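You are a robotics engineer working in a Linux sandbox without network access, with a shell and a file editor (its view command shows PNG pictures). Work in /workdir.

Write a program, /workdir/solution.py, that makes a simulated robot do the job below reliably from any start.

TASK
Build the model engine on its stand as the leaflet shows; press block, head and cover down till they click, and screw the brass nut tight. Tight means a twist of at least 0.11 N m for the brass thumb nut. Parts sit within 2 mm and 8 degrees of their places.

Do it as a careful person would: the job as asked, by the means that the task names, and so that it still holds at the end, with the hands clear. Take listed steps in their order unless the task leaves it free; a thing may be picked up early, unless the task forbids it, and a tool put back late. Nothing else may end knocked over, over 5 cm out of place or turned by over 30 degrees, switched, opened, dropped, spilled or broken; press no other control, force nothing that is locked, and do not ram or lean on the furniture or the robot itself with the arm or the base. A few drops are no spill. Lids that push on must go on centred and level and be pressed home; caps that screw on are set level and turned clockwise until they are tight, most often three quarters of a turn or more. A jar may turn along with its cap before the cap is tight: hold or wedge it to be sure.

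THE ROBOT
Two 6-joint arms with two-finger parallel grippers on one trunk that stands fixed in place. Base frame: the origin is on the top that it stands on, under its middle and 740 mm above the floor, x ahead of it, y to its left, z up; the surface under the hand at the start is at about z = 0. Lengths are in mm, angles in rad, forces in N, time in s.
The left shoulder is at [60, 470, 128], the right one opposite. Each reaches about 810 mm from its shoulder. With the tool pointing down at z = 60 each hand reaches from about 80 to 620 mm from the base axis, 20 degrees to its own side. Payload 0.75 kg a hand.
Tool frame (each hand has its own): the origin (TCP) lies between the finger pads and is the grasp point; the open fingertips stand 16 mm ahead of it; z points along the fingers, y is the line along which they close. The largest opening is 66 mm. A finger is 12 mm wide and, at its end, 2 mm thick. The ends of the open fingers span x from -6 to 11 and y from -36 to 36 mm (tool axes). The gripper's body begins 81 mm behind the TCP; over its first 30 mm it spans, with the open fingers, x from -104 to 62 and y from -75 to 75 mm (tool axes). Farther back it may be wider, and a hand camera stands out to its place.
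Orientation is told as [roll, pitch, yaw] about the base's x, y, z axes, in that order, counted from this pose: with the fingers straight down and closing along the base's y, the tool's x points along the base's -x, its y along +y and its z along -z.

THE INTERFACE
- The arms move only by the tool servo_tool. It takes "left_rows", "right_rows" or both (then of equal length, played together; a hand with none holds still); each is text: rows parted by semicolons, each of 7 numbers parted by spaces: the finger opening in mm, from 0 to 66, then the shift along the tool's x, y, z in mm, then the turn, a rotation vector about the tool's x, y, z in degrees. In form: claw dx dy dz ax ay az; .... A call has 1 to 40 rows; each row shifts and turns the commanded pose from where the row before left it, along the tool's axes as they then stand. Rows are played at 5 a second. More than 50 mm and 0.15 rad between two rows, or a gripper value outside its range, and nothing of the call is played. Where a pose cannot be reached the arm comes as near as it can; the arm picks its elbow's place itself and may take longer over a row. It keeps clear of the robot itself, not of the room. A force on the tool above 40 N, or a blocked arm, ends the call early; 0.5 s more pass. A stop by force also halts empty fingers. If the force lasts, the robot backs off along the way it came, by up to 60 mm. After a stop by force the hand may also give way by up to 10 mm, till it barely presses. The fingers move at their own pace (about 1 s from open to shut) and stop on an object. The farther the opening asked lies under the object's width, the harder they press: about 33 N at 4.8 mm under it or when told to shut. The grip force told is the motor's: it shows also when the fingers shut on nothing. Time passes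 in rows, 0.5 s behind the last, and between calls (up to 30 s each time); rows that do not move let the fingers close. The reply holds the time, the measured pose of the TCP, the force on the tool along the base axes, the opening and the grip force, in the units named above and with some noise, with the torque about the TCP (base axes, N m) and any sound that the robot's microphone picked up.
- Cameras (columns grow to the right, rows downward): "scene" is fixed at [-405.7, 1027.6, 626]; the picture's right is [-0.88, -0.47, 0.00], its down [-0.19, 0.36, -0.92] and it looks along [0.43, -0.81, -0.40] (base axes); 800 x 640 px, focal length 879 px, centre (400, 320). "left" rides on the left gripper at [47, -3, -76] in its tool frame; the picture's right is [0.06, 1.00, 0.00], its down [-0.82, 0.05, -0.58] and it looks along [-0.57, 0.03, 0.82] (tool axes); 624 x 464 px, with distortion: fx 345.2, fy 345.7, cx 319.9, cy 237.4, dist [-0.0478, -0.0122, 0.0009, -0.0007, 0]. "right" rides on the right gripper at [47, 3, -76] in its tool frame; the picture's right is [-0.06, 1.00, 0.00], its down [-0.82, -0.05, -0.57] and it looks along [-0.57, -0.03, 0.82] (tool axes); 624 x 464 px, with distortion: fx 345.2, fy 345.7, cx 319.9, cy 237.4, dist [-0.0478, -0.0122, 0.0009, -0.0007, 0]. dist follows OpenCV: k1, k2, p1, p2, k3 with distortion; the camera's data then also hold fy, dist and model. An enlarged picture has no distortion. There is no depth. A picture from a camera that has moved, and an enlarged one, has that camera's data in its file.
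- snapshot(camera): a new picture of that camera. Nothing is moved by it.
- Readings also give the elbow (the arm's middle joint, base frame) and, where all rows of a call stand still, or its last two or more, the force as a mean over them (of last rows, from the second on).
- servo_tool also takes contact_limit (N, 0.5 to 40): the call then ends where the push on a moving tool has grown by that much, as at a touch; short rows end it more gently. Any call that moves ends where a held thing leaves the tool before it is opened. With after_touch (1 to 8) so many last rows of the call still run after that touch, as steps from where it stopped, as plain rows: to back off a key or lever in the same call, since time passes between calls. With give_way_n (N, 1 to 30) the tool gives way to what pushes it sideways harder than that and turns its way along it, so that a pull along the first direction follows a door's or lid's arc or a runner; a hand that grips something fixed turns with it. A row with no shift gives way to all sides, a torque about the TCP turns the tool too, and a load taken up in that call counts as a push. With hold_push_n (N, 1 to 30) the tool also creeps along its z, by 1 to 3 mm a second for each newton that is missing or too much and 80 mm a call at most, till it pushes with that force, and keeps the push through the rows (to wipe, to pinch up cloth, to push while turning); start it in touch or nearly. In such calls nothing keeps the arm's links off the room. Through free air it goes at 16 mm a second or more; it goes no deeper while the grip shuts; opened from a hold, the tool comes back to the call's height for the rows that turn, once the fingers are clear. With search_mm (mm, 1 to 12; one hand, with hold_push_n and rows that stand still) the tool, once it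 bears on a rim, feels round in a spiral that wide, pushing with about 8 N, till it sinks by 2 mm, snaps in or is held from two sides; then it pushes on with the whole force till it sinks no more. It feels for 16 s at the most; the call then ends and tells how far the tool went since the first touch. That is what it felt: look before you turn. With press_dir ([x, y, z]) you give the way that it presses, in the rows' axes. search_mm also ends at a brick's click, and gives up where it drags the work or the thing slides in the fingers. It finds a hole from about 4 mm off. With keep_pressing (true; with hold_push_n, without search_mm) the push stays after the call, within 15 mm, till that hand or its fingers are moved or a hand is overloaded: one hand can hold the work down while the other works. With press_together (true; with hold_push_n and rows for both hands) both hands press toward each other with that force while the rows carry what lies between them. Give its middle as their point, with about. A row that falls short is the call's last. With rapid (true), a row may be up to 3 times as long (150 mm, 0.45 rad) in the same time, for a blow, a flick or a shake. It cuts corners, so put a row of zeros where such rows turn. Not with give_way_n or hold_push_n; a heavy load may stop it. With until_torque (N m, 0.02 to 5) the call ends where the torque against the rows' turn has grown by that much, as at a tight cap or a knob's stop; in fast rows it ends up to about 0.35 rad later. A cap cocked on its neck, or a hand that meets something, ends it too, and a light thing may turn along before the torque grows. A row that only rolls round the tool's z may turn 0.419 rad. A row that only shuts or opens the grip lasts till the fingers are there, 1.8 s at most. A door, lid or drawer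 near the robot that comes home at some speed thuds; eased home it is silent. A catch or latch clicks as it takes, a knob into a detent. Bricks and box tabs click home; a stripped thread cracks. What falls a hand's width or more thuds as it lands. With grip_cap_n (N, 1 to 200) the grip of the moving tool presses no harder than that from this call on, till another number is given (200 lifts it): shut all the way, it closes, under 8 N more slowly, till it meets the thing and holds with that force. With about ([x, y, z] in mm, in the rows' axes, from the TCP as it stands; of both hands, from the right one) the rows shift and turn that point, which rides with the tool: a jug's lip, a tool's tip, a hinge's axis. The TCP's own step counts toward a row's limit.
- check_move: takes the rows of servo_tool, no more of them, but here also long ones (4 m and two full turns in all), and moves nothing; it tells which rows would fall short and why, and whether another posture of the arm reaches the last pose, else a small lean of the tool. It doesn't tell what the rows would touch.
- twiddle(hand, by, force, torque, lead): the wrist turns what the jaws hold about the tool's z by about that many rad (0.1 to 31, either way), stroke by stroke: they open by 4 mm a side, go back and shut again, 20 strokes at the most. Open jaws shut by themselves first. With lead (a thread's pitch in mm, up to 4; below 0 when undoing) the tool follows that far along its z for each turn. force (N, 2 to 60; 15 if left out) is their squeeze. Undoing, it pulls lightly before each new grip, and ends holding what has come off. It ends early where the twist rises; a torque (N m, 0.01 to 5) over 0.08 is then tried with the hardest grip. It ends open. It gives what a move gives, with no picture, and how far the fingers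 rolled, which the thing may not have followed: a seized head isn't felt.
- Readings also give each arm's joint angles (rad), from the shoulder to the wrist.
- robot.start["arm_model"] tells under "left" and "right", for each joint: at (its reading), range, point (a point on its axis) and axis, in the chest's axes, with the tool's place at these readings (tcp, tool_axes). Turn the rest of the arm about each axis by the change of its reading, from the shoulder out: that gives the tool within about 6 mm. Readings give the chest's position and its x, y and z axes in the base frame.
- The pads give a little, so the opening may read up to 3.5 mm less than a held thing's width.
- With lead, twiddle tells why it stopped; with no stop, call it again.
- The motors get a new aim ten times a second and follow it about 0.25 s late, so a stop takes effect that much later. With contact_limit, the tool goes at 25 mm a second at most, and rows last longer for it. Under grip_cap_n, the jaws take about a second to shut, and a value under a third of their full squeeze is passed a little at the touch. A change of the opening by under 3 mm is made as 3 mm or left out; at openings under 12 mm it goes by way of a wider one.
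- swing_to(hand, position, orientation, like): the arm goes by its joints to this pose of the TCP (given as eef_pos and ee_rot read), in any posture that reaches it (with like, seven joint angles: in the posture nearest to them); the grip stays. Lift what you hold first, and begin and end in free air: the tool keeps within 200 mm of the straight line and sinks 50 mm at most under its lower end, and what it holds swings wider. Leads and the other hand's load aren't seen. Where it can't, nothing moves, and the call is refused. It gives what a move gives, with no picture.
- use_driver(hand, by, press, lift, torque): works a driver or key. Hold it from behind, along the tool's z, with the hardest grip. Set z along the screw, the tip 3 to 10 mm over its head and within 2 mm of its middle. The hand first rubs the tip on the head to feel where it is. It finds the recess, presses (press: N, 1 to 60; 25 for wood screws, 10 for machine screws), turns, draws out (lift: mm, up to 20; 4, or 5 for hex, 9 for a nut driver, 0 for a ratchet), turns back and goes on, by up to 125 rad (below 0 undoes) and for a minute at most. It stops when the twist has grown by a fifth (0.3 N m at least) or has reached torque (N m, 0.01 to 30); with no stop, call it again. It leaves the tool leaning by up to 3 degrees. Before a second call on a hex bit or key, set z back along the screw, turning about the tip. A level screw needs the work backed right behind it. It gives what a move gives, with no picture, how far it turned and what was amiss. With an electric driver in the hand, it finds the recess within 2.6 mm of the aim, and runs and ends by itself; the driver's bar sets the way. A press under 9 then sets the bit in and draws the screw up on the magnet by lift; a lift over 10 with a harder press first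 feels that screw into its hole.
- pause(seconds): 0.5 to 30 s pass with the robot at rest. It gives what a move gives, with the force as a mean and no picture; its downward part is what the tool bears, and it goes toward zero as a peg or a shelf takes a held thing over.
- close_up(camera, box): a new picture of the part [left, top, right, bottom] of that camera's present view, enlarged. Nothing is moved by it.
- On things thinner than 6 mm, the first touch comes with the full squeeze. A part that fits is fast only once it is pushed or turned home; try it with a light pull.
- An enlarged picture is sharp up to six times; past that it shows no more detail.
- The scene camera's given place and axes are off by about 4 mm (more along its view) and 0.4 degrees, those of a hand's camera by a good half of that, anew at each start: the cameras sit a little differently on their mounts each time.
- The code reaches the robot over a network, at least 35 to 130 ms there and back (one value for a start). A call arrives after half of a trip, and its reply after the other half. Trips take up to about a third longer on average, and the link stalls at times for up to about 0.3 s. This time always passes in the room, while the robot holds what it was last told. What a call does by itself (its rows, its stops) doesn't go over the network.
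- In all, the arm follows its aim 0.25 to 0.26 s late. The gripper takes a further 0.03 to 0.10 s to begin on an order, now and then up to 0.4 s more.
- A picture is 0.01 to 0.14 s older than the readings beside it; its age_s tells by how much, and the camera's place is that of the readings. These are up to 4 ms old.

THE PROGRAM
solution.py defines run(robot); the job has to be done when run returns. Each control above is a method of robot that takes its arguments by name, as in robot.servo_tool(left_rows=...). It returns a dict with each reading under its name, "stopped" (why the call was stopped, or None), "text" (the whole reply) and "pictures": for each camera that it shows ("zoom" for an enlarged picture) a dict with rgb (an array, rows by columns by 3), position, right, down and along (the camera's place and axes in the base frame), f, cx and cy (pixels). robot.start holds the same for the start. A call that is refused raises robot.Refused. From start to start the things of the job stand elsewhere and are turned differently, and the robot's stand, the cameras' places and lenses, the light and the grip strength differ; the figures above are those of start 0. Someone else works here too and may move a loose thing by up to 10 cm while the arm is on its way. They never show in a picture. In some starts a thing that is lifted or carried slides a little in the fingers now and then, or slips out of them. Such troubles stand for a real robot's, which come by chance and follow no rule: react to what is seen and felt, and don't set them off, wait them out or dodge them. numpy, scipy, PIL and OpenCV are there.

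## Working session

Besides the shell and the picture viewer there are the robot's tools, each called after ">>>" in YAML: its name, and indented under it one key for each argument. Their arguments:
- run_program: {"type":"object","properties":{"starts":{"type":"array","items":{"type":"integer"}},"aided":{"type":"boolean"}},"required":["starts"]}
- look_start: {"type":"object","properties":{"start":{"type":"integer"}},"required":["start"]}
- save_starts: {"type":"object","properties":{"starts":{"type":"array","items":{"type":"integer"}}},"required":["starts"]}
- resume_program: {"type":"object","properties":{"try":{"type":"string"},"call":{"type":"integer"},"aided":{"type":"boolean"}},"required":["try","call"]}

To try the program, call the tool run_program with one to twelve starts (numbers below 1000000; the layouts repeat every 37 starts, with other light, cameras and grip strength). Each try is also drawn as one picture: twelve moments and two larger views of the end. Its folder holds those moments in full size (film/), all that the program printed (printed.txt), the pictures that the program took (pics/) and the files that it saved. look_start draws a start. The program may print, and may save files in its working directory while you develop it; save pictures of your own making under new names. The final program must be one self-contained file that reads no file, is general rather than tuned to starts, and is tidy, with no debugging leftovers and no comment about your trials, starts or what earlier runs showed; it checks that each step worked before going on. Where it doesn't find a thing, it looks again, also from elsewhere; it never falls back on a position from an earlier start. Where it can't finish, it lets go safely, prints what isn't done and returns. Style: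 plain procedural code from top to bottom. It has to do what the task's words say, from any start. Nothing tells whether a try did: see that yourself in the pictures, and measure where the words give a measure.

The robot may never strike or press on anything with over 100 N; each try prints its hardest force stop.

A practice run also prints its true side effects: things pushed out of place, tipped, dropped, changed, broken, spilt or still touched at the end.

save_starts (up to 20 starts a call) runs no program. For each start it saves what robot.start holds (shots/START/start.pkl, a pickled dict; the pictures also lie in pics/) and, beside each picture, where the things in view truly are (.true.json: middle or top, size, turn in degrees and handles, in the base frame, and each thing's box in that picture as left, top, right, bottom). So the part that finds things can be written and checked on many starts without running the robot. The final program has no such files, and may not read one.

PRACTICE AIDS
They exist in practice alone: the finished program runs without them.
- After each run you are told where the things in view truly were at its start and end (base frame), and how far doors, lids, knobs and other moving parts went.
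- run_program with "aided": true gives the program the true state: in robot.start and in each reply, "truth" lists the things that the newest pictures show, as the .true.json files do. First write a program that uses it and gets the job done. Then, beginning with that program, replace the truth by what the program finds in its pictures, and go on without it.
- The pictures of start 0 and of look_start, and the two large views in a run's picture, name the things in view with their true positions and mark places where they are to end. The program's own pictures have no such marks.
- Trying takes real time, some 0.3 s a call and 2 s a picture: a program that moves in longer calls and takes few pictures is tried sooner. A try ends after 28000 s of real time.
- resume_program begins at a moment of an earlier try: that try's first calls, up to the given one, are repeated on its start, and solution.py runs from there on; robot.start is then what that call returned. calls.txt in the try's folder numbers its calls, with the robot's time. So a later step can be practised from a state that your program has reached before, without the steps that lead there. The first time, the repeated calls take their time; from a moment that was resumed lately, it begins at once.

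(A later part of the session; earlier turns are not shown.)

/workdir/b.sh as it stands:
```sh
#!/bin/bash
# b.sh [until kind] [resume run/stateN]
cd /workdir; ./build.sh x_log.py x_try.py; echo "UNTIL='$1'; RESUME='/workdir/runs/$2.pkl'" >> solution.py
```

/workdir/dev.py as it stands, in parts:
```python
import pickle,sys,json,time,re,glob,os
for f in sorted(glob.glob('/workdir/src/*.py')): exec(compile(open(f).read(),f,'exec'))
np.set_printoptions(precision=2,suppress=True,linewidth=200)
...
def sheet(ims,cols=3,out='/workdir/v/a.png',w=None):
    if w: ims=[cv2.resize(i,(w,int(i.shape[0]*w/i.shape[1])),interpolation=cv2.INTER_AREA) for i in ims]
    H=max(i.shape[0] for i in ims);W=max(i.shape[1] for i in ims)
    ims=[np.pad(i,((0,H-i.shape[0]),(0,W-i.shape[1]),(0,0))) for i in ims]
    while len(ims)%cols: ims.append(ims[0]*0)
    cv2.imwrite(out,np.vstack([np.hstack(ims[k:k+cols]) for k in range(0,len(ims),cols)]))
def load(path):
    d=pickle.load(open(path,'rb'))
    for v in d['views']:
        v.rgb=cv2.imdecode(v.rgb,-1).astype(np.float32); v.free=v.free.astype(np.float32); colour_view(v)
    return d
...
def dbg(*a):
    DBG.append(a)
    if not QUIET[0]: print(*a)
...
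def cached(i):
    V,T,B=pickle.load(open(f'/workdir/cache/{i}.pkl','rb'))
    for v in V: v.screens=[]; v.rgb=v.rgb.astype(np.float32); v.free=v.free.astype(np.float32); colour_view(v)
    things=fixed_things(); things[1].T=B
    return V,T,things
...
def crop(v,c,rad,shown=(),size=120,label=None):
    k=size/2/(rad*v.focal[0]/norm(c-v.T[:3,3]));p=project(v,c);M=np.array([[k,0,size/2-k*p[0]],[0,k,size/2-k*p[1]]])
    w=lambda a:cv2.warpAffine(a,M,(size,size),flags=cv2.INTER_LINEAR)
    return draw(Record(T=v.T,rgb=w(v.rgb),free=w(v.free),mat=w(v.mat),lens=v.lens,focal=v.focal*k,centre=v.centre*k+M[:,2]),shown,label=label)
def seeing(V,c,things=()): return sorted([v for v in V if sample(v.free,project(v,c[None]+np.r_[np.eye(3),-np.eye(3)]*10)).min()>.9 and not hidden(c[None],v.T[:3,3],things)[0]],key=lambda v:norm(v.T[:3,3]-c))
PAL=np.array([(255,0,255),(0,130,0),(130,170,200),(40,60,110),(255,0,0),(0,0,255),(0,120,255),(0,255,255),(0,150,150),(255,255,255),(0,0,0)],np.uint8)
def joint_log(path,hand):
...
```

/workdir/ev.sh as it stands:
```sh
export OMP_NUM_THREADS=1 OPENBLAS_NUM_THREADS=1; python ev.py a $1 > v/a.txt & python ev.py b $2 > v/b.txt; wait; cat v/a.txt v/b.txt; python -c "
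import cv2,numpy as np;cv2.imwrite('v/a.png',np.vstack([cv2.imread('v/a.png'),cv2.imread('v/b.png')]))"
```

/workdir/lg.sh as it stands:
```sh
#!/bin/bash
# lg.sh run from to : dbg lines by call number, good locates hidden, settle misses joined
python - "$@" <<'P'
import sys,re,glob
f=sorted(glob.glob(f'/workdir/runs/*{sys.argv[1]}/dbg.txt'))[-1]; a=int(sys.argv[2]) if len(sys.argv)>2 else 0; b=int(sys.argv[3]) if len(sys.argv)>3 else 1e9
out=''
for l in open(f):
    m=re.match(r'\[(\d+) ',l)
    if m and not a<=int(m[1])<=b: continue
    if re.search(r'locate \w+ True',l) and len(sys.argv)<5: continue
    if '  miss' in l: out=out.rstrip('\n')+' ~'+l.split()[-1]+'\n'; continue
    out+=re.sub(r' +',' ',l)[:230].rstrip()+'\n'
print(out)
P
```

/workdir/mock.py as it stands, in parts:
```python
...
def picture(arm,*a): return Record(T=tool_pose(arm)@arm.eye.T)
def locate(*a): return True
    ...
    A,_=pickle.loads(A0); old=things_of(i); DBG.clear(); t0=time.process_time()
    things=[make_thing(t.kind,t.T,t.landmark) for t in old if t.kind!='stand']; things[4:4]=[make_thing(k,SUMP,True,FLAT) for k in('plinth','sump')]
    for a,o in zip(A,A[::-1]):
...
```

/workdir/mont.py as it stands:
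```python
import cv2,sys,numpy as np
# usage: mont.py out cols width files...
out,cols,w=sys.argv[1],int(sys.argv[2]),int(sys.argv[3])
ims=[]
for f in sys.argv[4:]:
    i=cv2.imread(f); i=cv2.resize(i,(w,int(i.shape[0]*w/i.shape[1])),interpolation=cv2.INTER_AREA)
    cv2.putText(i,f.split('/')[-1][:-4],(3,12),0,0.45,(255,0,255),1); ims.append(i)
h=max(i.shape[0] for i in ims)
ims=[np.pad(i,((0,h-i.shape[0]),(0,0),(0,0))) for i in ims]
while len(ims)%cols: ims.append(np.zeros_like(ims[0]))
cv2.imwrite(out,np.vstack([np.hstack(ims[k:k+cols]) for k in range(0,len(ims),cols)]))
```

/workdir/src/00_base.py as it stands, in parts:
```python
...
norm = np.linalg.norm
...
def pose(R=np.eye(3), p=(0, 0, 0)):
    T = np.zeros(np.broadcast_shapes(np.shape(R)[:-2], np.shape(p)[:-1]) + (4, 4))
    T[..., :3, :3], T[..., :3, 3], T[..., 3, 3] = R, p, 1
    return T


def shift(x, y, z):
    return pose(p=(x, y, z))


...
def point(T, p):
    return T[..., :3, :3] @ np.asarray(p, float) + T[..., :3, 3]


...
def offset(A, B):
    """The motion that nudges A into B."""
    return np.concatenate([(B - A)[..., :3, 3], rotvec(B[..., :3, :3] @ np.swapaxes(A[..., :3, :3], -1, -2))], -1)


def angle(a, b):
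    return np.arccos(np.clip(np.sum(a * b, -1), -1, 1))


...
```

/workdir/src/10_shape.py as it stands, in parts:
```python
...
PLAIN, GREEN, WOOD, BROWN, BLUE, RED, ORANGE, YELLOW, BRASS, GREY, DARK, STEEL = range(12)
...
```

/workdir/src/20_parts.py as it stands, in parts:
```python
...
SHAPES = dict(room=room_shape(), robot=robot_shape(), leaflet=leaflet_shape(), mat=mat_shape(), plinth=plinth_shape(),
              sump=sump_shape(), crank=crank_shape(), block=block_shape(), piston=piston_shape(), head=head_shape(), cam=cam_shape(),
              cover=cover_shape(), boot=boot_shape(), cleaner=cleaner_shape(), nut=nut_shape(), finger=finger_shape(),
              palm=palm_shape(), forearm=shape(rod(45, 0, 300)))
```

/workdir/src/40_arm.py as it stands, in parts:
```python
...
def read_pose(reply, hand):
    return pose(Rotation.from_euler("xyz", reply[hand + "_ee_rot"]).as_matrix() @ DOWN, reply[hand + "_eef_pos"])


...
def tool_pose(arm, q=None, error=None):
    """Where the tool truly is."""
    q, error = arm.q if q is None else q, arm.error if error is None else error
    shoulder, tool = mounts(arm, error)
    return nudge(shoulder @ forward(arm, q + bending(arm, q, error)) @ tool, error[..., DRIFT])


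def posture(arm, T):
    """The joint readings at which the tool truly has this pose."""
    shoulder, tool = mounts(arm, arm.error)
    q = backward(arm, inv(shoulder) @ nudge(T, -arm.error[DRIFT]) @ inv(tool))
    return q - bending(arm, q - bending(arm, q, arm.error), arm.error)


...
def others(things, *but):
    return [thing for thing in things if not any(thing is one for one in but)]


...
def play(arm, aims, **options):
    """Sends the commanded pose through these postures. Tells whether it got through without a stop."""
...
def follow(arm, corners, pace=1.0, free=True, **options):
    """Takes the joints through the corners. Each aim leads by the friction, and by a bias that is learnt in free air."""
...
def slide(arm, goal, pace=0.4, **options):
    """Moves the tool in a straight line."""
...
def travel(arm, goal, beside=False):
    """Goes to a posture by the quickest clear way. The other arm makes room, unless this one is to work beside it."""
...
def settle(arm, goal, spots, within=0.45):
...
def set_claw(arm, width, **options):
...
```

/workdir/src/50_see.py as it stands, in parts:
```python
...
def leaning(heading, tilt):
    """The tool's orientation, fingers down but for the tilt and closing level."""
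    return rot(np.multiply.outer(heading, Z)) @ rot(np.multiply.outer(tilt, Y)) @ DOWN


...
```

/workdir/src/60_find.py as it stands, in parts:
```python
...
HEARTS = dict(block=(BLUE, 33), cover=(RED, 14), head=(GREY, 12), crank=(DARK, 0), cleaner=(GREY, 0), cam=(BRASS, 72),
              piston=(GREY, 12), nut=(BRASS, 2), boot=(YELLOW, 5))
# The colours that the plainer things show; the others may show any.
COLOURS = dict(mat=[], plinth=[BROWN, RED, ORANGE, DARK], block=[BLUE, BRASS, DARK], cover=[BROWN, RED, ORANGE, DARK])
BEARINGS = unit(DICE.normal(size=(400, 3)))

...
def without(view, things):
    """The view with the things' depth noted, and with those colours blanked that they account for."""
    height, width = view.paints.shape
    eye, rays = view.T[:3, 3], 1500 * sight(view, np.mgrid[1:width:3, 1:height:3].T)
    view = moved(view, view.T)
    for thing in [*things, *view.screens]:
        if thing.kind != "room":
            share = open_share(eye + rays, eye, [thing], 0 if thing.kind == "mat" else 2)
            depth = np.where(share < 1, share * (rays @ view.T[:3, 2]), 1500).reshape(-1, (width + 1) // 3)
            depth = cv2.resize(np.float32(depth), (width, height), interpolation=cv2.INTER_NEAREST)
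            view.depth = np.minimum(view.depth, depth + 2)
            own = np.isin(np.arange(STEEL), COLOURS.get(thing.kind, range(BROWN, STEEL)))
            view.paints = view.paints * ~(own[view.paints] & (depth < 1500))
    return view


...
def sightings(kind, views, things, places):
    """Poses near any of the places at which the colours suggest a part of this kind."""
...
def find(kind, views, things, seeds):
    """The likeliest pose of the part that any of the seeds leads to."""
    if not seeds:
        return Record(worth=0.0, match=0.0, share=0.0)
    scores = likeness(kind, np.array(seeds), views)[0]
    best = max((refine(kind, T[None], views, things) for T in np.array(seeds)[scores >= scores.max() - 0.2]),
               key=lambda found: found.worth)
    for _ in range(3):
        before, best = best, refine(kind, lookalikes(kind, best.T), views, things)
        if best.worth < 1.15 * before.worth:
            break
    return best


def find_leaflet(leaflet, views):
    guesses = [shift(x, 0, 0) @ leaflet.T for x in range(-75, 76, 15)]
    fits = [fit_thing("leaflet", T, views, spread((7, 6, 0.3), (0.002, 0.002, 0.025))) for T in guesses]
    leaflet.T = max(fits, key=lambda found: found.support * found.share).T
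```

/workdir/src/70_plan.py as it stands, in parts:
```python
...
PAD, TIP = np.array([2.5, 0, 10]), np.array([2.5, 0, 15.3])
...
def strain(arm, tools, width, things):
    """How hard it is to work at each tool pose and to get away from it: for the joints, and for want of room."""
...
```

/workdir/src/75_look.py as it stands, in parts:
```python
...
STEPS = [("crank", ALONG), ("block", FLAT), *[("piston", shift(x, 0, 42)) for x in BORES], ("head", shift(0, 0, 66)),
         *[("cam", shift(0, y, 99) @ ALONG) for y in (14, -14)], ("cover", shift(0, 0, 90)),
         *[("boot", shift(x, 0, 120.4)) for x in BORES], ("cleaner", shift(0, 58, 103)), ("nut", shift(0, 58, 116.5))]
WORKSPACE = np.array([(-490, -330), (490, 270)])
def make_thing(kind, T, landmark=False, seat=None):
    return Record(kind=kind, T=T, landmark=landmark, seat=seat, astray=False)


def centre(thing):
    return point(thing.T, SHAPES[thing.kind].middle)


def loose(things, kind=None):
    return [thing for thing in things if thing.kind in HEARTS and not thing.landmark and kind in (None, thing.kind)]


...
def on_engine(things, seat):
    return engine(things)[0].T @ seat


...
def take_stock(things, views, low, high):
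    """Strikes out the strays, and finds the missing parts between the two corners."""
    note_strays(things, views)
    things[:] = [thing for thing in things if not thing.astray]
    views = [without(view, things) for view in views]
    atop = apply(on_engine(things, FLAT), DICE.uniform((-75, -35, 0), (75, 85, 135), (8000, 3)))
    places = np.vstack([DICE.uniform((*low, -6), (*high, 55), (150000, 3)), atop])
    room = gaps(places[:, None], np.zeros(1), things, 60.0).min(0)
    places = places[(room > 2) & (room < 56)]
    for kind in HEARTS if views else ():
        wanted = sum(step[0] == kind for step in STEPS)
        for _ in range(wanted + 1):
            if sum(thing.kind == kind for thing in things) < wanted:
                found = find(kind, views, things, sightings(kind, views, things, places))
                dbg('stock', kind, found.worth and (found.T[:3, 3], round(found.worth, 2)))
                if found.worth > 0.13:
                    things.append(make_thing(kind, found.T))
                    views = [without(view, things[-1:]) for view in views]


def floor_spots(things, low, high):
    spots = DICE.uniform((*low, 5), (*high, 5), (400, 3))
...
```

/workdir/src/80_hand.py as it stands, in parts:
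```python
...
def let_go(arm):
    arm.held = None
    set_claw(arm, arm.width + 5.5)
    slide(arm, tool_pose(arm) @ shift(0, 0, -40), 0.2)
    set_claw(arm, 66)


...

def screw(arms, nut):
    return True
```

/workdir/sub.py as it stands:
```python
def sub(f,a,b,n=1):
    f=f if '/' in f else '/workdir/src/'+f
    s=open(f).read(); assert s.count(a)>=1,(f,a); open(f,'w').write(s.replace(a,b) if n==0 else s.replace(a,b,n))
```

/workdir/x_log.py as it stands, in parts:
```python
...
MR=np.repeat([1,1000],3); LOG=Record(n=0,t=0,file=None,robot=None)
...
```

```bash
cd /workdir && ls cache | tr '\n' ' ' && cat > /tmp/p.py <<'E'
import sys; sys.path.insert(0,'/workdir')
from sub import sub
sub('60_find.py','''# The colours that the plainer things show; the others may show any.
COLOURS = dict(mat=[], plinth=[BROWN, RED, ORANGE, DARK], block=[BLUE, BRASS, DARK], cover=[BROWN, RED, ORANGE, DARK])
''','''# The colours of the things that are plain enough for other parts to be made out against them.
BACKDROPS = dict(mat=[], plinth=[BROWN, RED, ORANGE], block=[BLUE], cover=[BROWN, RED, ORANGE])
''')
sub('60_find.py','''    """The view with the things' depth noted, and with those colours blanked that they account for."""''',
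'''    """The view with the things' depth noted. Backdrops count as bare mat in it, and the other things are blanked."""''')
sub('60_find.py','''            own = np.isin(np.arange(STEEL), COLOURS.get(thing.kind, range(BROWN, STEEL)))
            view.paints = view.paints * ~(own[view.paints] & (depth < 1500))
''','''            own = np.isin(view.paints, BACKDROPS.get(thing.kind, range(BROWN, STEEL))) & (depth < 1500)
            view.paints = np.where(own, GREEN if thing.kind in BACKDROPS else PLAIN, view.paints)
''')
sub('75_look.py','''    for kind in HEARTS if views else ():
        wanted = sum(step[0] == kind for step in STEPS)
        for _ in range(wanted + 1):
            if sum(thing.kind == kind for thing in things) < wanted:
                found = find(kind, views, things, sightings(kind, views, things, places))
                dbg('stock', kind, found.worth and (found.T[:3, 3], round(found.worth, 2)))
                if found.worth > 0.13:
                    things.append(make_thing(kind, found.T))
                    views = [without(view, things[-1:]) for view in views]
''','''    for kind in HEARTS if views else ():
        wanted, untried = sum(step[0] == kind for step in STEPS), places
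        for _ in range(wanted + 2):
            if sum(thing.kind == kind for thing in things) < wanted:
                found = find(kind, views, things, sightings(kind, views, things, untried))
                dbg('stock', kind, found.T[:3, 3], np.array([found.worth, found.match, found.share]))
                if found.worth > 0.1 and found.share > 0.3:
                    things.append(make_thing(kind, found.T))
                    views = [without(view, things[-1:]) for view in views]
                elif kind == "piston":
                    untried = untried[norm(untried - found.T[:3, 3], axis=1) > 20]
''')
sub('60_find.py','return Record(worth=0.0, match=0.0, share=0.0)','return Record(T=np.eye(4), worth=0.0, match=0.0, share=0.0)')
E
python /tmp/p.py
cat > ev.py <<'E'
exec(open('dev.py').read())
QUIET[0]=True
def tilt_of(kind,T):
    a=np.degrees(angle(T[:3,2],Z)); return abs(a-90) if kind in('crank','cam') else min(a,180-a) if kind=='cleaner' else a
ims=[np.zeros((160,160,3),np.uint8)]
for i in map(int,sys.argv[2:]):
    V,TR,things=cached(i); t0=time.process_time(); DBG.clear()
    things=[make_thing(t.kind,t.T,t.landmark,getattr(t,'seat',None)) for t in things]
    find_leaflet(things[2],V); take_stock(things,V,*WORKSPACE); ws=[]
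    pickle.dump(things,open(f'cache/things{i}.pkl','wb'))
    sc={tuple(d[2]):d[3] for d in DBG if d[0]=='stock'}
    for th in loose(things):
        kind=th.kind; c=centre(th); s=sc.pop(tuple(th.T[:3,3]))
        t=min([t for t in TR if t.kind==kind],key=lambda t:norm(t.c-c),default=Record(c=c*0,tilt=0))
        if kind=='cleaner': t.tilt=min(t.tilt,180-t.tilt)
        if norm(t.c-c)<25: t.hit=1
        if norm(t.c-c)>3 or (abs(tilt_of(kind,th.T)-t.tilt)>12 and kind not in('cam','crank')):
            print(i,kind,c.round(),'err %.1f tilt %d/%d'%(norm(t.c-c),tilt_of(kind,th.T),t.tilt),s)
            for v in seeing(V,c,things[:3])[:2]: ims.append(crop(v,c,SHAPES[kind].radius*1.3+8,[th],160,f'{i} {kind}'))
        else: ws.append(s)
    for t in TR:
        if t.kind!='leaflet' and not hasattr(t,'hit'):
            print(i,'missed',t.kind,t.c,t.tilt,len(seeing(V,t.c,things[:3])))
            for v in seeing(V,t.c,things[:3])[:2]: ims+=[crop(v,t.c,50,[],160,f'{i} miss {t.kind}'),crop(Record(**{**vars(v),'rgb':PAL[v.paints][...,::-1].astype('f')}),t.c,50,[],160)]
    print(i,'ok',len(ws),'least',np.min(ws,0),'rejected',len(sc),np.max([*sc.values(),[0,0,0]],0),'%.0fs'%(time.process_time()-t0),flush=True)
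sheet(ims,8,out=f'v/{sys.argv[1]}.png')
E
sed -i "s/things=\[make_thing(t.kind,t.T,t.landmark) for t in old if t.kind!='stand'\]; things\[4:4\]=\[make_thing(k,SUMP,True,FLAT) for k in('plinth','sump')\]/things=old/" mock.py
L=($(ls cache | grep -E '^[0-9]' | sed 's/.pkl//' | sort -n)); n=${#L[@]}; time bash ev.sh "${L[*]:0:n/2}" "${L[*]:n/2}"
```

```text
0.pkl 1.pkl 10.pkl 11.pkl 12.pkl 14.pkl 17.pkl 2.pkl 28.pkl 3.pkl 30.pkl 34.pkl 4.pkl 5.pkl 6.pkl 7.pkl 8.pkl 9.pkl things0.pkl things1.pkl things10.pkl things11.pkl things12.pkl things14.pkl things17.pkl things2.pkl things28.pkl things3.pkl things30.pkl things34.pkl things4.pkl things5.pkl things6.pkl things7.pkl things8.pkl things9.pkl 0 ok 16 least [0.21 0.35 0.43] rejected 0 [0 0 0] 36s
1 ok 16 least [0.27 0.41 0.51] rejected 0 [0 0 0] 30s
2 ok 16 least [0.3  0.47 0.53] rejected 0 [0 0 0] 32s
3 ok 16 least [0.28 0.49 0.44] rejected 0 [0 0 0] 31s
4 ok 16 least [0.2  0.3  0.49] rejected 0 [0 0 0] 31s
5 ok 16 least [0.26 0.43 0.47] rejected 0 [0 0 0] 36s
6 ok 16 least [0.28 0.45 0.52] rejected 0 [0 0 0] 33s
7 ok 16 least [0.35 0.52 0.55] rejected 0 [0 0 0] 35s
8 piston [-288. -107.   28.] err 3.8 tilt 6/0 [0.47 0.74 0.64]
9 piston [-184. -108.   26.] err 4.6 tilt 12/0 [0.55 0.78 0.7 ]Traceback (most recent call last):
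  File "/workdir/ev.py", line 19, in <module>
    for v in seeing(V,c,things[:3])[:2]: ims.append(crop(v,c,SHAPES[kind].radius*1.3+8,[th],160,f'{i} {kind}'))
                                                    ~~~~^^^^^^^^^^^^^^^^^^^^^^^^^^^^^^^^^^^^^^^^^^^^^^^^^^^^^^
  File "<string>", line 61, in crop
  File "<string>", line 8, in draw
  File "/workdir/src/30_vision.py", line 67, in marks_in
    return marks[~hidden(marks[:, :3], eye, [*shown, *others, *view.screens])]
                                                               ^^^^^^^^^^^^
AttributeError: 'types.SimpleNamespace' object has no attribute 'screens'
Traceback (most recent call last):
  File "/workdir/ev.py", line 19, in <module>
    for v in seeing(V,c,things[:3])[:2]: ims.append(crop(v,c,SHAPES[kind].radius*1.3+8,[th],160,f'{i} {kind}'))
                                                    ~~~~^^^^^^^^^^^^^^^^^^^^^^^^^^^^^^^^^^^^^^^^^^^^^^^^^^^^^^
  File "<string>", line 61, in crop
  File "<string>", line 8, in draw
  File "/workdir/src/30_vision.py", line 67, in marks_in
    return marks[~hidden(marks[:, :3], eye, [*shown, *others, *view.screens])]
                                                               ^^^^^^^^^^^^
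AttributeError: 'types.SimpleNamespace' object has no attribute 'screens'
Traceback (most recent call last):
  File "<string>", line 2, in <module>
    import cv2,numpy as np;cv2.imwrite('v/a.png',np.vstack([cv2.imread('v/a.png'),cv2.imread('v/b.png')]))
                                                 ~~~~~~~~~^^^^^^^^^^^^^^^^^^^^^^^^^^^^^^^^^^^^^^^^^^^^^^^
ValueError: all the input array dimensions except for the concatenation axis must match exactly, but along dimension 1, the array at index 0 has size 1000 and the array at index 1 has size 1920

real	5m0.365s
user	5m35.978s
sys	0m2.930s
```

```bash
cd /workdir && sed -i 's/return draw(Record(T=v.T,rgb=w(v.rgb)/return draw(Record(screens=[],T=v.T,rgb=w(v.rgb)/' dev.py && time bash ev.sh "8 9 10 11 12" "14 17 28 30 34"
```

```text
8 piston [-288. -107.   28.] err 3.8 tilt 6/0 [0.47 0.74 0.64]
8 ok 15 least [0.22 0.38 0.41] rejected 0 [0 0 0] 36s
9 piston [-184. -109.   26.] err 4.8 tilt 13/0 [0.55 0.78 0.71]
9 ok 15 least [0.34 0.54 0.53] rejected 0 [0 0 0] 37s
10 ok 16 least [0.34 0.45 0.52] rejected 0 [0 0 0] 35s
11 piston [-170.  -51.   21.] err 21.6 tilt 11/43 [0.18 0.57 0.32]
11 missed piston [-321.  -40.    7.] 50 4
11 ok 14 least [0.32 0.5  0.5 ] rejected 3 [0.19 0.65 0.29] 46s
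12 ok 16 least [0.27 0.53 0.44] rejected 0 [0 0 0] 35s
14 boot [397. -39.  -7.] err 4.4 tilt 71/90 [0.29 0.5  0.57]
14 ok 15 least [0.25 0.49 0.44] rejected 0 [0 0 0] 38s
17 ok 16 least [0.25 0.48 0.47] rejected 0 [0 0 0] 37s
28 ok 16 least [0.36 0.55 0.55] rejected 0 [0 0 0] 36s
30 ok 16 least [0.24 0.35 0.51] rejected 0 [0 0 0] 36s
34 ok 16 least [0.27 0.43 0.51] rejected 0 [0 0 0] 36s
real	3m13.070s
user	6m14.666s
sys	0m2.301s
```

```bash
cd /workdir && cat > /tmp/p.py <<'E'
import sys; sys.path.insert(0,'/workdir')
from sub import sub
sub('80_hand.py','''def screw(arms, nut):
    return True
''','''def twist(arm):
    """The torque with which the hand turns what it holds clockwise, the wrist's friction included."""
    return -np.dot(arm.reply[arm.hand + "_torque"], read_pose(arm.reply, arm.hand)[:3, 2])


def screw(arms, nut):
    """Runs the nut down with a light grip, half a turn at a time, and twists it tight. Tells whether it is."""
    things = others(arms[0].things, nut)
    R = leaning(np.subtract.outer(np.arange(24) * np.pi / 12, np.linspace(0, 2.8, 9)), 0)
    strokes = pose(R, point(on_engine(things, nut.seat), 3 * Z) - R @ PAD)
    costs = np.array([strain(arm, strokes, 36, things).max(1) for arm in arms])
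    side, k = np.unravel_index(costs.argmin(), costs.shape)
    arm, stroke = arms[side], strokes[k]
    dbg('SCREW', arm.hand, costs.min())
    travel(arm, posture(arm, shift(0, 0, 45) @ stroke[0]))
    locate(arm, picture(arm))
    set_claw(arm, 36)
    for height, within in (20, 1.3), (0, 0.6):
        slide(arm, shift(0, 0, height) @ stroke[0], 0.2)
        settle(arm, shift(0, 0, height) @ stroke[0], [PAD], within)
    for _ in range(20):
        set_claw(arm, 0, grip_cap_n=8)
        dbg('shut', arm.width, '%.3f' % twist(arm), offset(stroke[0], tool_pose(arm)) * MR)
        through = follow(arm, posture(arm, stroke[1:]), 0.7, free=False, until_torque=0.06)
        dbg('stroke', '%.3f' % twist(arm), offset(stroke[-1], tool_pose(arm)) * MR, 'lag %.3f' % (arm.aim[5] - arm.q[5]), arm.reply[arm.hand + '_ft_force'], arm.reply['stopped'], arm.reply.get('heard'))
        set_claw(arm, 36)
        follow(arm, [q for q in posture(arm, stroke[::-1]) if q[5] < arm.q[5]] or posture(arm, stroke[:1]))
        settle(arm, stroke[0], [PAD], 0.8)
        if not through:
            break
    set_claw(arm, 0, grip_cap_n=200)
    for _ in range(60):
        play(arm, [arm.aim, arm.aim + [0, 0, 0, 0, 0, 0.005]])
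        dbg('tighten %.3f q %.4f lag %.4f' % (twist(arm), arm.q[5], arm.aim[5] - arm.q[5]), arm.reply.get('heard'))
        if twist(arm) > 0.22:
            break
    let_go(arm)
    return True
''')
E
python /tmp/p.py; ./b.sh; python -c "
import pickle;print(pickle.load(open('shots/0/start.pkl','rb'))['arm_model']['left']['range'])"
```

```text
[[-3.05433, 3.05433], [-1.81514, 1.22173], [0.0, 0.0], [0.03491, 3.10669], [-3.05433, 3.05433], [-1.8326, 2.19911], [-3.05433, 3.05433]]
```

>>> run_program:
  starts: [10,4]
  aided: true

```text
start 10: the program ran to its end; ended at 1649 s after 1149 calls; force stops 5, the hardest at 40 N; side effects: motor block is still touched; picture: runs/020_start10/film.png
truly, at the start (base frame, mm): crankshaft middle [285.0, 223.0, 34.0], turned -90.0 degrees; piston middle [212.0, 327.0, 23.0], turned -114.0 degrees; piston middle [212.0, 242.0, 36.0], turned -90.0 degrees; piston middle [162.0, 119.0, 23.0], turned -4.0 degrees; piston middle [455.0, 246.0, 22.0], turned -141.0 degrees; camshaft middle [258.0, -208.0, 25.0], turned -90.0 degrees; camshaft middle [308.0, -208.0, 25.0], turned -90.0 degrees; spark plug boot middle [353.0, -188.0, 23.0], turned -142.0 degrees; spark plug boot middle [474.0, -298.0, 13.0], turned 30.0 degrees; spark plug boot middle [225.0, -202.0, 23.0], turned -122.0 degrees; spark plug boot middle [212.0, -312.0, 23.0], turned 96.0 degrees; air cleaner middle [382.0, -275.0, 17.0], turned 169.0 degrees; cylinder block middle [390.0, 223.0, 48.0], turned -90.0 degrees; cylinder head middle [411.0, 45.0, 39.0], turned -90.0 degrees; cam cover middle [420.0, -135.0, 24.0], turned -90.0 degrees; brass thumb nut middle [355.0, -68.0, 17.0], turned 9.0 degrees
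truly, at the end (base frame, mm): crankshaft middle [387.0, 367.0, 196.0], turned -60.0 degrees; spark plug boot middle [174.0, -107.0, 17.0], turned -172.0 degrees; spark plug boot middle [303.0, -243.0, 17.0], turned 132.0 degrees; cylinder block middle [399.0, 375.0, 231.0], turned -60.0 degrees; cylinder head middle [435.0, 399.0, 275.0], turned -60.0 degrees; cam cover middle [420.0, 391.0, 292.0], turned -60.0 degrees; engine stand middle [402.0, 374.0, 198.0], turned -60.0 degrees; engine project board middle [320.0, 5.0, 20.0], turned -90.0 degrees; engine leaflet middle [588.0, -12.0, 133.0], turned -90.0 degrees
Not done: nut

start 4: the program ran to its end; ended at 1814 s after 1122 calls; force stops 2, the hardest at 48 N; side effects: none; picture: runs/020_start4/film.png
truly, at the start (base frame, mm): crankshaft middle [185.0, 223.0, 34.0], turned -90.0 degrees; piston middle [112.0, 290.0, 36.0], turned -90.0 degrees; piston middle [70.0, 319.0, 22.0], turned 81.0 degrees; piston middle [81.0, 160.0, 22.0], turned -10.0 degrees; camshaft middle [158.0, -209.0, 25.0], turned -90.0 degrees; camshaft middle [208.0, -209.0, 25.0], turned -90.0 degrees; spark plug boot middle [109.0, -321.0, 13.0], turned 14.0 degrees; air cleaner middle [330.0, -302.0, 17.0], turned -119.0 degrees; cylinder block middle [299.0, 217.0, 37.0], turned 104.0 degrees; cylinder head middle [311.0, 45.0, 39.0], turned -90.0 degrees; cam cover middle [300.0, -137.0, 24.0], turned -67.0 degrees; brass thumb nut middle [266.0, -326.0, 8.0], turned -83.0 degrees; engine leaflet middle [492.0, -12.0, 133.0], turned -91.0 degrees; engine project board middle [220.0, 5.0, 20.0], turned -90.0 degrees; engine stand middle [163.0, 5.0, 76.0], turned -90.0 degrees
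truly, at the end (base frame, mm): crankshaft middle [148.0, 6.0, 68.0], turned -90.0 degrees; camshaft middle [133.0, -3.0, 167.0], turned -90.0 degrees; camshaft middle [162.0, -3.0, 167.0], turned -90.0 degrees; spark plug boot middle [133.0, -340.0, 7.0], turned 52.0 degrees; spark plug boot middle [148.0, 48.0, 189.0], turned 155.0 degrees; spark plug boot middle [148.0, 20.0, 189.0], turned -86.0 degrees; spark plug boot middle [148.0, -9.0, 189.0], turned -9.0 degrees; air cleaner middle [330.0, -302.0, 17.0], turned -119.0 degrees; cylinder block middle [148.0, 5.0, 106.0], turned -90.0 degrees; cylinder head middle [171.0, 5.0, 163.0], turned -90.0 degrees; cam cover middle [148.0, 5.0, 172.0], turned -90.0 degrees; brass thumb nut middle [266.0, -326.0, 8.0], turned -83.0 degrees; engine stand middle [163.0, 5.0, 76.0], turned -90.0 degrees; engine project board middle [220.0, 5.0, 20.0], turned -90.0 degrees
Not done: boot, cleaner, nut
```

```bash
cd /workdir && ./lg.sh 020_start10 0 2000 | grep -a -E 'STEP|SETBACK' | cut -c1-130; ./lg.sh 020_start4 0 2000 | grep -a -E 'STEP|SETBACK' | cut -c1-130
```

```text
[33 53] === STEP crank
[86 155] === STEP block
[158 249] === STEP piston
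[205 314] === STEP piston
[254 380] === STEP piston
[298 440] === STEP piston
[342 499] === STEP head
[406 581] === STEP cam
[455 650] === STEP cam
[504 714] === STEP cover
[588 813] SETBACK the cover does not go in
[666 942] === STEP boot
[715 1018] === STEP boot
[765 1093] === STEP boot
[810 1155] === STEP boot
[856 1218] === STEP cleaner
[927 1312] === STEP nut
[992 1426] SETBACK the left arm was stopped: stopped in row 26 (left hand): the force on the tool passed its limit at 40 N (the re
[1001 1440] SETBACK the nut is not home
[1002 1442] SETBACK the left arm was stopped: stopped in row 4 (left hand): the force on the tool passed its limit at 40 N (the re
[1003 1444] SETBACK the left arm was stopped: stopped in row 4 (left hand): the force on the tool passed its limit at 40 N (the re
[1004 1445] SETBACK the left arm was stopped: stopped in row 4 (left hand): the force on the tool passed its limit at 40 N (the re
[1005 1446] SETBACK the left arm was stopped: stopped in row 4 (left hand): the force on the tool passed its limit at 40 N (the re
[1041 1493] SETBACK the nut is not where it was
[1059 1521] SETBACK the nut is not where it was
[1077 1547] SETBACK the nut is not where it was
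[1095 1572] SETBACK the nut is not where it was
[1113 1600] SETBACK the nut is not where it was
[1131 1624] SETBACK the nut is not where it was
[1149 1649] SETBACK the nut is not where it was
[33 54] === STEP crank
[77 140] === STEP block
[128 213] SETBACK the block has moved
[184 288] === STEP piston
[227 348] === STEP piston
[318 484] === STEP piston
[397 596] === STEP piston
[508 752] === STEP head
[566 825] === STEP cam
[614 895] === STEP cam
[659 959] SETBACK the cam is not home
[665 966] SETBACK the cam is not where it was
[685 1007] SETBACK the fingers cannot get at the cam
[695 1046] SETBACK the cam has moved
[702 1062] SETBACK the cam is not where it was
[722 1098] SETBACK the cam is not where it was
[742 1131] SETBACK the cam is not where it was
[762 1171] SETBACK the cam is not where it was
[819 1254] === STEP cover
[875 1335] === STEP boot
[931 1417] === STEP boot
[978 1487] === STEP boot
[1027 1555] === STEP boot
[1069 1754] SETBACK the fingers missed the boot
[1083 1772] SETBACK the boot has moved
[1091 1780] SETBACK the right arm was stopped: stopped in row 3 (right hand): the force on the tool passed its limit at 48 N (the 
[1102 1789] SETBACK the right arm does not reach that far
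[1104 1791] SETBACK the right arm was stopped: stopped in row 2 (right hand): the arm was blocked (arm near the robot's body); the
[1106 1798] SETBACK the right arm was stopped: stopped in row 28 (right hand): the force on the tool passed its limit at 48 N (the
[1108 1800] SETBACK the right arm does not reach that far
[1110 1802] SETBACK the right arm does not reach that far
[1112 1804] SETBACK the right arm does not reach that far
[1114 1806] SETBACK the right arm does not reach that far
[1116 1808] SETBACK the right arm does not reach that far
[1118 1810] SETBACK the right arm does not reach that far
[1120 1812] SETBACK the right arm does not reach that far
[1122 1814] SETBACK the right arm does not reach that far
```

View /workdir/runs/020_start10/film.png

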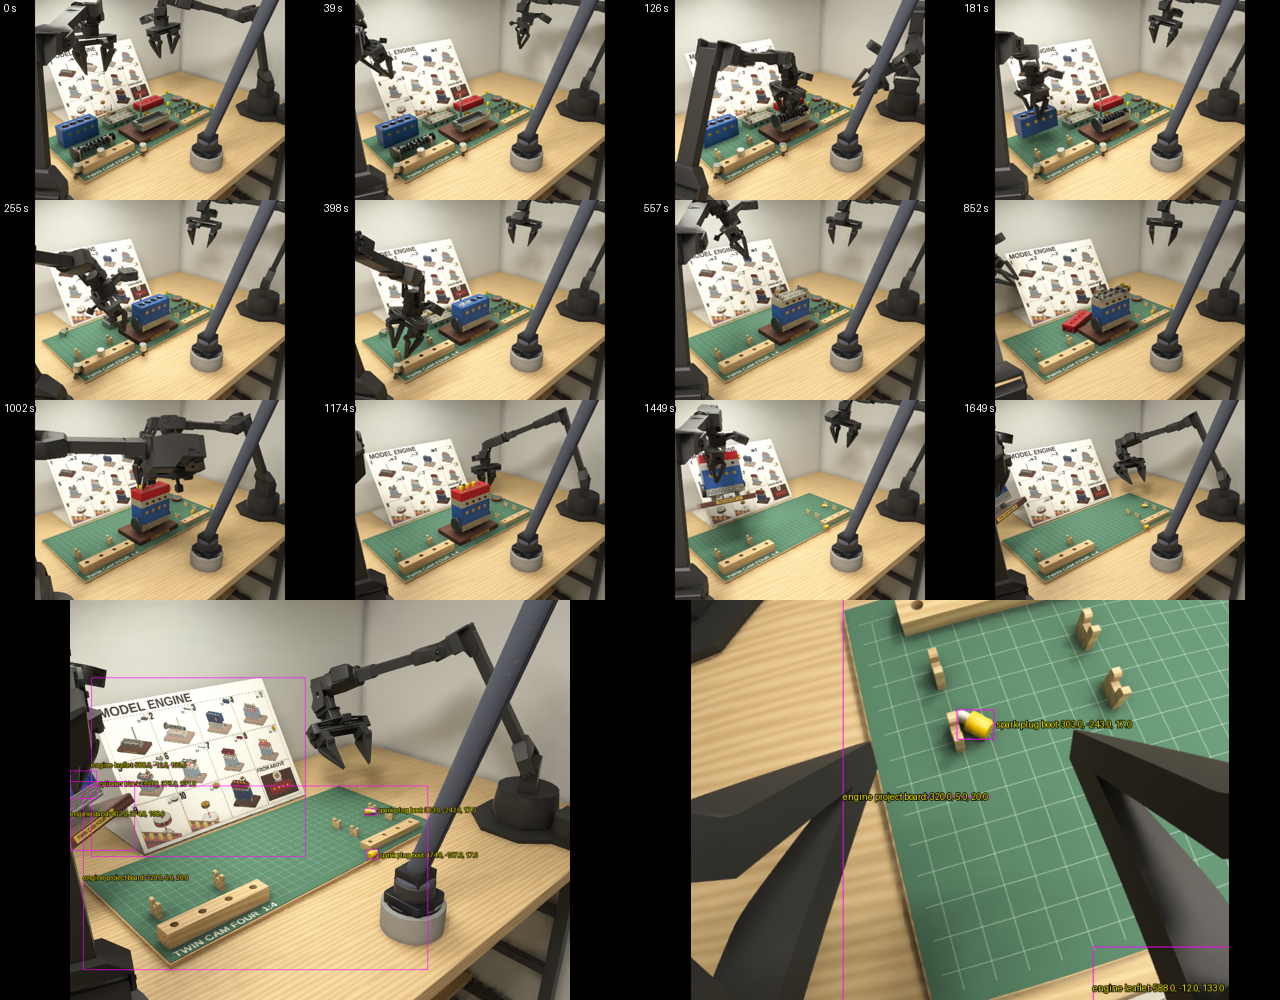

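```bash
cd /workdir && ./lg.sh 020_start10 504 666 | cut -c1-150; ./lg.sh 020_start10 856 1006 | cut -c1-200; python - <<'E'
exec(open('dev.py').read())
a,J=joint_log('runs/020_start10','left')
for j in J:
    if 985<j.n<995: print(j.n,j.rows,j.q,j.aim-j.q,j.F,j.M,j.r['left_width'],j.r['stopped'])
E
```

```text
[504 714] engine 0.57 987 [-0.44 0.21 -2.21]
[504 714] refit cam 2 0.53 312 [ 0.35 0.42 -3.77 -200.31 -28.38 -12.17]
[504 714] inspect [-0.72 -0.01 -1.06] tilt 0.012
[504 714] === STEP cover
[510 721] examine cover [ 0.7 0.9 572.15 1. ] [139.63 100.21 -0.03] [-0.02 0.18 -0.07]
[510 721] PLAN cover 2.4 right 54 [ 0.19 -0. -0.98] True
[513 728] refit cover 1 0.93 209 [ 0.15 -0.58 -0.17 1.64 0.87 0.09] ~1.52 ~0.98 ~1.19 ~0.20
[518 734] take [-0.16 0.14 0.09 0.15 -3.75 1.94]
[520 737] width 53.3 32.7
[521 739] put 0.5356145191939727
[527 752] refit cover 2 0.57 255 [ 1.34 0.08 1.1 28.41 -1.37 0.95]
[532 755] refit cover 2 0.56 245 [ 0.14 -0.44 0.69 -64.96 -4.72 -0.44] ~2.47 ~1.38 ~0.56 ~0.46
[536 761] down 13.0 [ 0.02 -0.1 13.67 2.79 1.79 -1.19] 3.4
[537 762] down 5.5 [-0.01 -0.27 11.66 4.02 11.64 1.7 ] 7.4
[542 764] refit cover 2 0.55 239 [ 0.02 0.07 -0.04 4.99 -17.23 -0.76] ~2.99 ~1.01 ~0.92 ~0.88 ~0.62 ~0.69 ~0.82 ~0.80 ~0.55
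[551 775] down 13.0 [ -1.08 1.61 13.65 2. 2.63 -10.44] 4.0
[552 777] down 5.5 [ -0.71 0.88 13.16 6.58 14.51 -11.37] 5.3
[557 778] refit cover 2 0.54 239 [-0.02 0. 0.03 -0.18 0.02 -0.39] ~1.33 ~1.56 ~0.67 ~1.81 ~1.02 ~0.96 ~1.69 ~1.76 ~0.61
[566 788] down 13.0 [-0.41 0.61 12.22 -1.17 -7.91 -3.61] 4.1
[567 790] down 5.5 [-1.33 -0.08 6.66 -1.15 -3.03 1.68] 7.0
[568 792] down -2.0 [-1.54 -0.25 5.76 -2.98 4.91 4.94] 13.6
[573 793] refit cover 2 0.52 225 [ 0.51 -0.03 0.24 -8.63 -98.64 -1.37] ~3.75 ~0.35
[575 798] down 13.0 [ 0.37 -0.3 15.03 2.86 2.41 -2.72] 2.7
[576 800] down 5.5 [ 0.4 -0.94 12.49 5.45 18.41 -3.79] 7.0
[581 801] refit cover 2 0.56 242 [ -0.4 0.08 -0.15 4.41 -11.8 -1.89] ~2.30 ~2.06 ~0.88 ~0.64 ~0.60
[586 808] down 13.0 [-1.13 1.15 15.91 0.84 -1.08 -2.64] 3.1
[587 810] down 5.5 [-1.82 1.67 13.74 4.27 16.78 -2.02] 13.3
[588 813] SETBACK the cover does not go in
[588 813] put 1.4558307083978972
[595 836] refit cover 2 0.64 238 [ -0.98 -0.17 0.29 16.91 -13.34 -9.21]
[600 839] refit cover 2 0.71 261 [ 0.28 0.12 -0.25 0.7 1.89 -1.7 ] ~2.88 ~0.35
[602 843] down 1.0 [-0.25 1.03 2.73 10.09 3.29 -2.86] 3.1
[603 844] down -2.0 [ 0.73 1.28 2.19 0.74 8.42 -3.5 ] 7.7
[613 858] examine cover [ 0.65 0.82 501.85 1. ] [-56.88 58.7 -0.15] [-16.38 6.31 -47.17]
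[613 858] PLAN cover 6.5 left 54 [-0.17 -0.08 -0.98] True
[616 865] refit cover 1 0.95 146 [-0.62 0.24 0. 1.49 -1.85 2.99] ~0.87 ~2.05 ~0.81
[620 870] take [-0.11 0.77 -0.09 2.96 -2.02 -1.38]
[622 873] width 53.3 33.1
[623 875] put 0.6705824362969109
[630 893] refit cover 2 0.56 239 [ 0.44 -0.08 0.3 -23.94 11.03 -1.09]
[635 896] refit cover 2 0.55 230 [-0.45 0.07 -0.07 11.09 3.39 -2.05] ~2.45 ~1.21 ~0.81 ~0.14
[639 901] down 13.0 [-0.26 0.13 14. 1.24 0.28 -0.41] 5.0
[640 903] down 5.5 [ 0.41 -0.31 6.6 -2.69 0.46 -2.28] 5.3
[641 904] down -2.0 [ 0.08 -0.42 0.76 -2.79 -2.56 -1.17] 3.2
[652 920] engine 0.58 563 [-0.57 0.24 -1.38]
[652 920] refit cover 2 0.83 529 [0.27 0.62 0.7 2.23 5.22 4.24]
[652 920] inspect [0.52 0.17 1.37] tilt 0.003 ~2.83 ~1.18 ~0.46
[660 934] press 10 [-1.18 0.61 -1.15 0.09 -3.54 -2.98] [2.0, -4.4, 16.4]
[661 935] press 17 [-1.1 0.34 -2.09 1.39 1.39 -2.66] snap [1.1, -6.8, 20.5]
[666 942] === STEP boot

[856 1218] engine 0.63 1208 [-0.64 0.19 -1.41]
[856 1218] refit boot 2 0.59 51 [ -0.19 -0.33 0.06 -12.39 18.2 2157.7 ]
[856 1218] inspect [-0.25 0.15 -0.37] tilt 0.008
[856 1218] === STEP cleaner
[862 1227] examine cleaner [ 0.8 0.75 260.81 -1. ] [279.81 61.96 7.41] [ 0.18 -0.26 0.47]
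[862 1227] PLAN cleaner 4.3 right 50 [ 0.19 -0.04 -0.98] True
[865 1232] refit cleaner 1 0.78 71 [ 0.1 0.13 -0.32 -0.77 -4. 0.18] ~2.78 ~0.86 ~1.74 ~1.09 ~1.27 ~1.60 ~2.01 ~1.28 ~1.69 ~1.52 ~1.40
[877 1245] take [ 1.36 0.21 -0.91 -3.31 1.12 -2.09]
[879 1248] width 49.4 6.3
[880 1250] put 0.8875690708027477
[886 1261] refit cleaner 2 0.72 158 [-0.1 -0.37 -0.5 -8.41 -6.57 -0.64]
[891 1264] refit cleaner 2 0.69 155 [-0.01 0.01 -0.16 -1.34 -0.66 -0. ] ~2.44 ~1.02 ~1.29 ~0.55
[895 1270] down 24.0 [-0.31 -0.24 25.93 -1.12 2.59 -2.5 ] 1.4
[896 1272] down 15.333333333333334 [-0.43 -0.01 17.89 -3.71 -2.24 -7.25] 4.8
[897 1274] down 6.666666666666668 [-0.18 -0.21 7.51 -1.14 -1.65 -3.77] 5.2
[898 1276] down -2.0 [ 0.8 -0.26 4.19 1.46 2.19 -6.93] -0.1
[903 1278] refit cleaner 2 0.73 164 [ 0.03 0.01 0.29 4.07 -1.02 -0.01] ~2.77 ~0.96 ~1.71 ~0.99 ~1.68 ~1.34 ~0.87 ~0.90 ~0.39
[912 1288] down 24.0 [ -0.18 0.38 22.2 -6.44 -12.64 0.34] 5.8
[913 1291] down 15.333333333333334 [ 1.18 -0.07 13.96 -1.8 -3.03 -6.16] 6.9
[914 1292] down 6.666666666666668 [ 1.25 -0.38 12.47 6.95 10.04 1.94] 2.4
[915 1295] down -2.0 [ 0.78 -0.52 -1.54 6.94 12.91 -0.83] 10.9
[927 1312] engine 0.61 901 [-0.67 0.18 -1.91]
[927 1312] refit cleaner 2 0.68 218 [ 0.29 0.11 0.66 4.46 -19.38 1575.97]
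[927 1312] inspect [ 0.95 -0.29 0.16] tilt 0.003
[927 1312] === STEP nut
[933 1321] examine nut [ 0.79 0.49 63.36 1. ] [73.06 35.42 6.64] [0.33 0.34 0.01]
[933 1321] PLAN nut 4.3 right 26 [-0.07 -0.19 -0.98] True
[936 1327] refit nut 1 0.86 43 [-0.2 -0.62 0.08 7.48 -3.58 0.1 ] ~0.85 ~1.70 ~2.12 ~2.12 ~0.59
[942 1335] take [-0.11 0.57 0.1 1.64 -2.08 2.57]
[944 1338] width 24.7 32.9
[945 1340] put 0.9799580553005672
[951 1348] refit nut 2 0.58 46 [ 1.06 -0.12 -0.38 -0.22 -3.67 -0.07]
[956 1351] refit nut 2 0.54 42 [-0.05 -0.02 0.06 3.41 6.95 -0.04] ~2.96 ~2.11 ~0.43
[959 1356] down 6.0 [-0.09 -0.01 7.57 -2.07 3.06 1.42] 4.4
[960 1357] down -2.0 [ 0.11 0.22 -0.4 -1.69 1.22 -6.2 ] 7.5
[970 1375] engine 0.61 875 [-0.69 0.19 -6.75]
[970 1375] refit nut 2 0.55 70 [ 0.75 -0.2 0.09 -0.35 4.91 25.41]
[970 1375] inspect [0.59 0.01 4.7 ] tilt 0.006
[970 1375] SCREW left inf
[973 1383] locate left False 0.71 918 False [ -2.9 -1.03 4.79 14.9 -27.59 1.25] 14.4 6 ~3.04 ~3.23 ~3.32 ~3.38 ~3.43 ~3.55 ~3.66 ~3.26 ~3.29 ~343.17 ~223.61
[992 1426] SETBACK the left arm was stopped: stopped in row 26 (left hand): the force on the tool passed its limit at 40 N (the readings are from after the stop); the commanded pose is now the measure
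[997 1436] locate left False 0.37 426 False [-0.1 -3.54 -0.7 6.24 -1.24 3.58] 5.9 6
[1000 1440] locate left False 0.19 175 False [ 3.47 0.12 -1.89 8.01 3.1 -8.85] 7.4 6
[1001 1440] engine 0.00 0 [-0.69 0.19 -6.75]
[1001 1440] engine 0.00 0 [-0.69 0.19 -6.75]
[1001 1440] refit nut 2 0.14 17 [ -0.56 -0.01 -0.44 31.88 -32.94 -0.18]
[1001 1440] inspect [0.03 0. 4.26] tilt 0.040
[1001 1440] SETBACK the nut is not home
[1002 1442] SETBACK the left arm was stopped: stopped in row 4 (left hand): the force on the tool passed its limit at 40 N (the readings are from after the stop); the commanded pose is now the measure
[1003 1444] SETBACK the left arm was stopped: stopped in row 4 (left hand): the force on the tool passed its limit at 40 N (the readings are from after the stop); the commanded pose is now the measure
[1004 1445] SETBACK the left arm was stopped: stopped in row 4 (left hand): the force on the tool passed its limit at 40 N (the readings are from after the stop); the commanded pose is now the measure
[1005 1446] SETBACK the left arm was stopped: stopped in row 4 (left hand): the force on the tool passed its limit at 40 N (the readings are from after the stop); the commanded pose is now the measure

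986 5 [-0.76 -0.38  2.49 -0.01  0.98  0.79] [-0.32 -0.25  0.57 -0.1  -0.46 -0.42] [ 4.5 -5.6  0.7] [ 0.24  0.11 -0.01] 36.0 None
987 40 [-1.13  0.22  1.4  -0.03  1.48  0.46] [-0.05 -0.36  0.66 -0.08 -0.45 -0.19] [-4.7 10.2 -4.2] [-0.22 -0.18 -0.01] 36.0 None
988 27 [-1.54  0.61  0.79 -0.09  1.75  0.07] [-0.08 -0.34  0.67 -0.01 -0.51 -0.22] [-0.9 16.4 -5. ] [-0.21 -0.03 -0.01] 36.0 None
989 40 [-1.54  0.84  0.31 -0.12  2.01  0.05] [ 0.39 -0.36  0.57  0.01 -0.43  0.29] [-0.1 10.1 -3.9] [-0.16 -0.05  0.09] 36.0 None
990 3 [-1.5   0.87  0.25 -0.11  2.04  0.09] [ 0.39 -0.35  0.57  0.01 -0.44  0.29] [-0.1  1.3  2. ] [ 0.08  0.05 -0.02] 36.0 None
991 40 [-1.5   0.86  0.27 -0.11  2.03  0.09] [ 0.06 -0.67  1.13 -0.03 -0.66 -0.01] [0.4 3.4 0.8] [-0.06  0.06 -0.02] 36.0 None
992 40 [-1.48 -0.01  1.82 -0.07  1.22  0.32] [0. 0. 0. 0. 0. 0.] [-1.2  4.9 -4.6] [-0.2  -0.38 -0.07] 36.2 stopped in row 26 (left hand): the force on the tool passed its limit at 40 N (the readings are from after the stop); the commanded pose is now the measured one
993 2 [-1.49 -0.01  1.82 -0.07  1.22  0.32] [ 0.01 -0.    0.   -0.   -0.    0.  ] [-1.1 -0.1 -1.9] [ 0.2  -0.03 -0.09] 42.0 None
994 21 [-1.48 -0.19  1.9  -0.13  1.19  0.18] [ 0.   -0.04 -0.02 -0.   -0.01  0.03] [  0.4  -3.  -18.6] [0.22 0.28 0.  ] 42.2 None
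```

```bash
cd /workdir && python mont.py v/a.png 4 420 runs/020_start10/s0527_* runs/020_start10/s0532_* runs/020_start10/s0573_* runs/020_start10/s0595_* runs/020_start10/s0630_* runs/020_start10/s0635_*; python - <<'E'
exec(open('dev.py').read())
A,things=pickle.load(open('runs/020_start10/state927.pkl','rb'))
for a,o in zip(A,A[::-1]): a.other,a.things=o,things
nut=loose(things,'nut')[0]; nut.seat=STEPS[-1][1]
R = leaning(np.subtract.outer(np.arange(24) * np.pi / 12, np.linspace(0, 2.8, 9)), 0)
strokes = pose(R, point(on_engine(things, nut.seat), 3 * Z) - R @ PAD)
print(strokes.shape)
for arm in A:
    print(strain(arm,strokes[:,0],36,others(things,nut))); print(posture(arm,strokes[::3,0])); print(arm.low,arm.high)
E
```

```text
(24, 9, 4, 4)
[inf inf inf inf inf inf inf inf inf inf inf inf inf inf inf inf inf inf inf inf inf inf inf inf]
[[-1.1   0.67  0.65 -0.03  1.78  0.51]
 [-1.09  0.67  0.65 -0.02  1.78 -0.27]
 [-1.09  0.67  0.66 -0.02  1.78 -1.05]
 [-1.09  0.65  0.69 -0.02  1.77 -1.84]
 [-1.09  0.64  0.7  -0.03  1.76 -2.63]
 [-1.09  0.64  0.71 -0.03  1.76  2.87]
 [-1.1   0.65  0.7  -0.03  1.76  2.08]
 [-1.1   0.66  0.67 -0.03  1.77  1.29]]
[-2.3  -0.4   0.45 -2.3   0.25 -2.97] [2.3  1.14 2.8  2.3  2.12 2.97]
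[inf inf inf inf inf inf inf inf inf inf inf inf inf inf inf inf inf inf inf inf inf inf inf inf]
[[ 1.09  0.71  0.59  0.05  1.81  2.71]
 [ 1.08  0.72  0.57  0.05  1.81  1.92]
 [ 1.08  0.73  0.55  0.05  1.82  1.14]
 [ 1.09  0.74  0.53  0.05  1.83  0.36]
 [ 1.09  0.74  0.54  0.05  1.83 -0.43]
 [ 1.09  0.73  0.55  0.05  1.82 -1.21]
 [ 1.09  0.72  0.58  0.05  1.81 -1.99]
 [ 1.09  0.71  0.59  0.05  1.81 -2.78]]
[-2.3  -0.4   0.45 -2.3   0.25 -2.97] [2.3  1.14 2.8  2.3  2.12 2.97]
```

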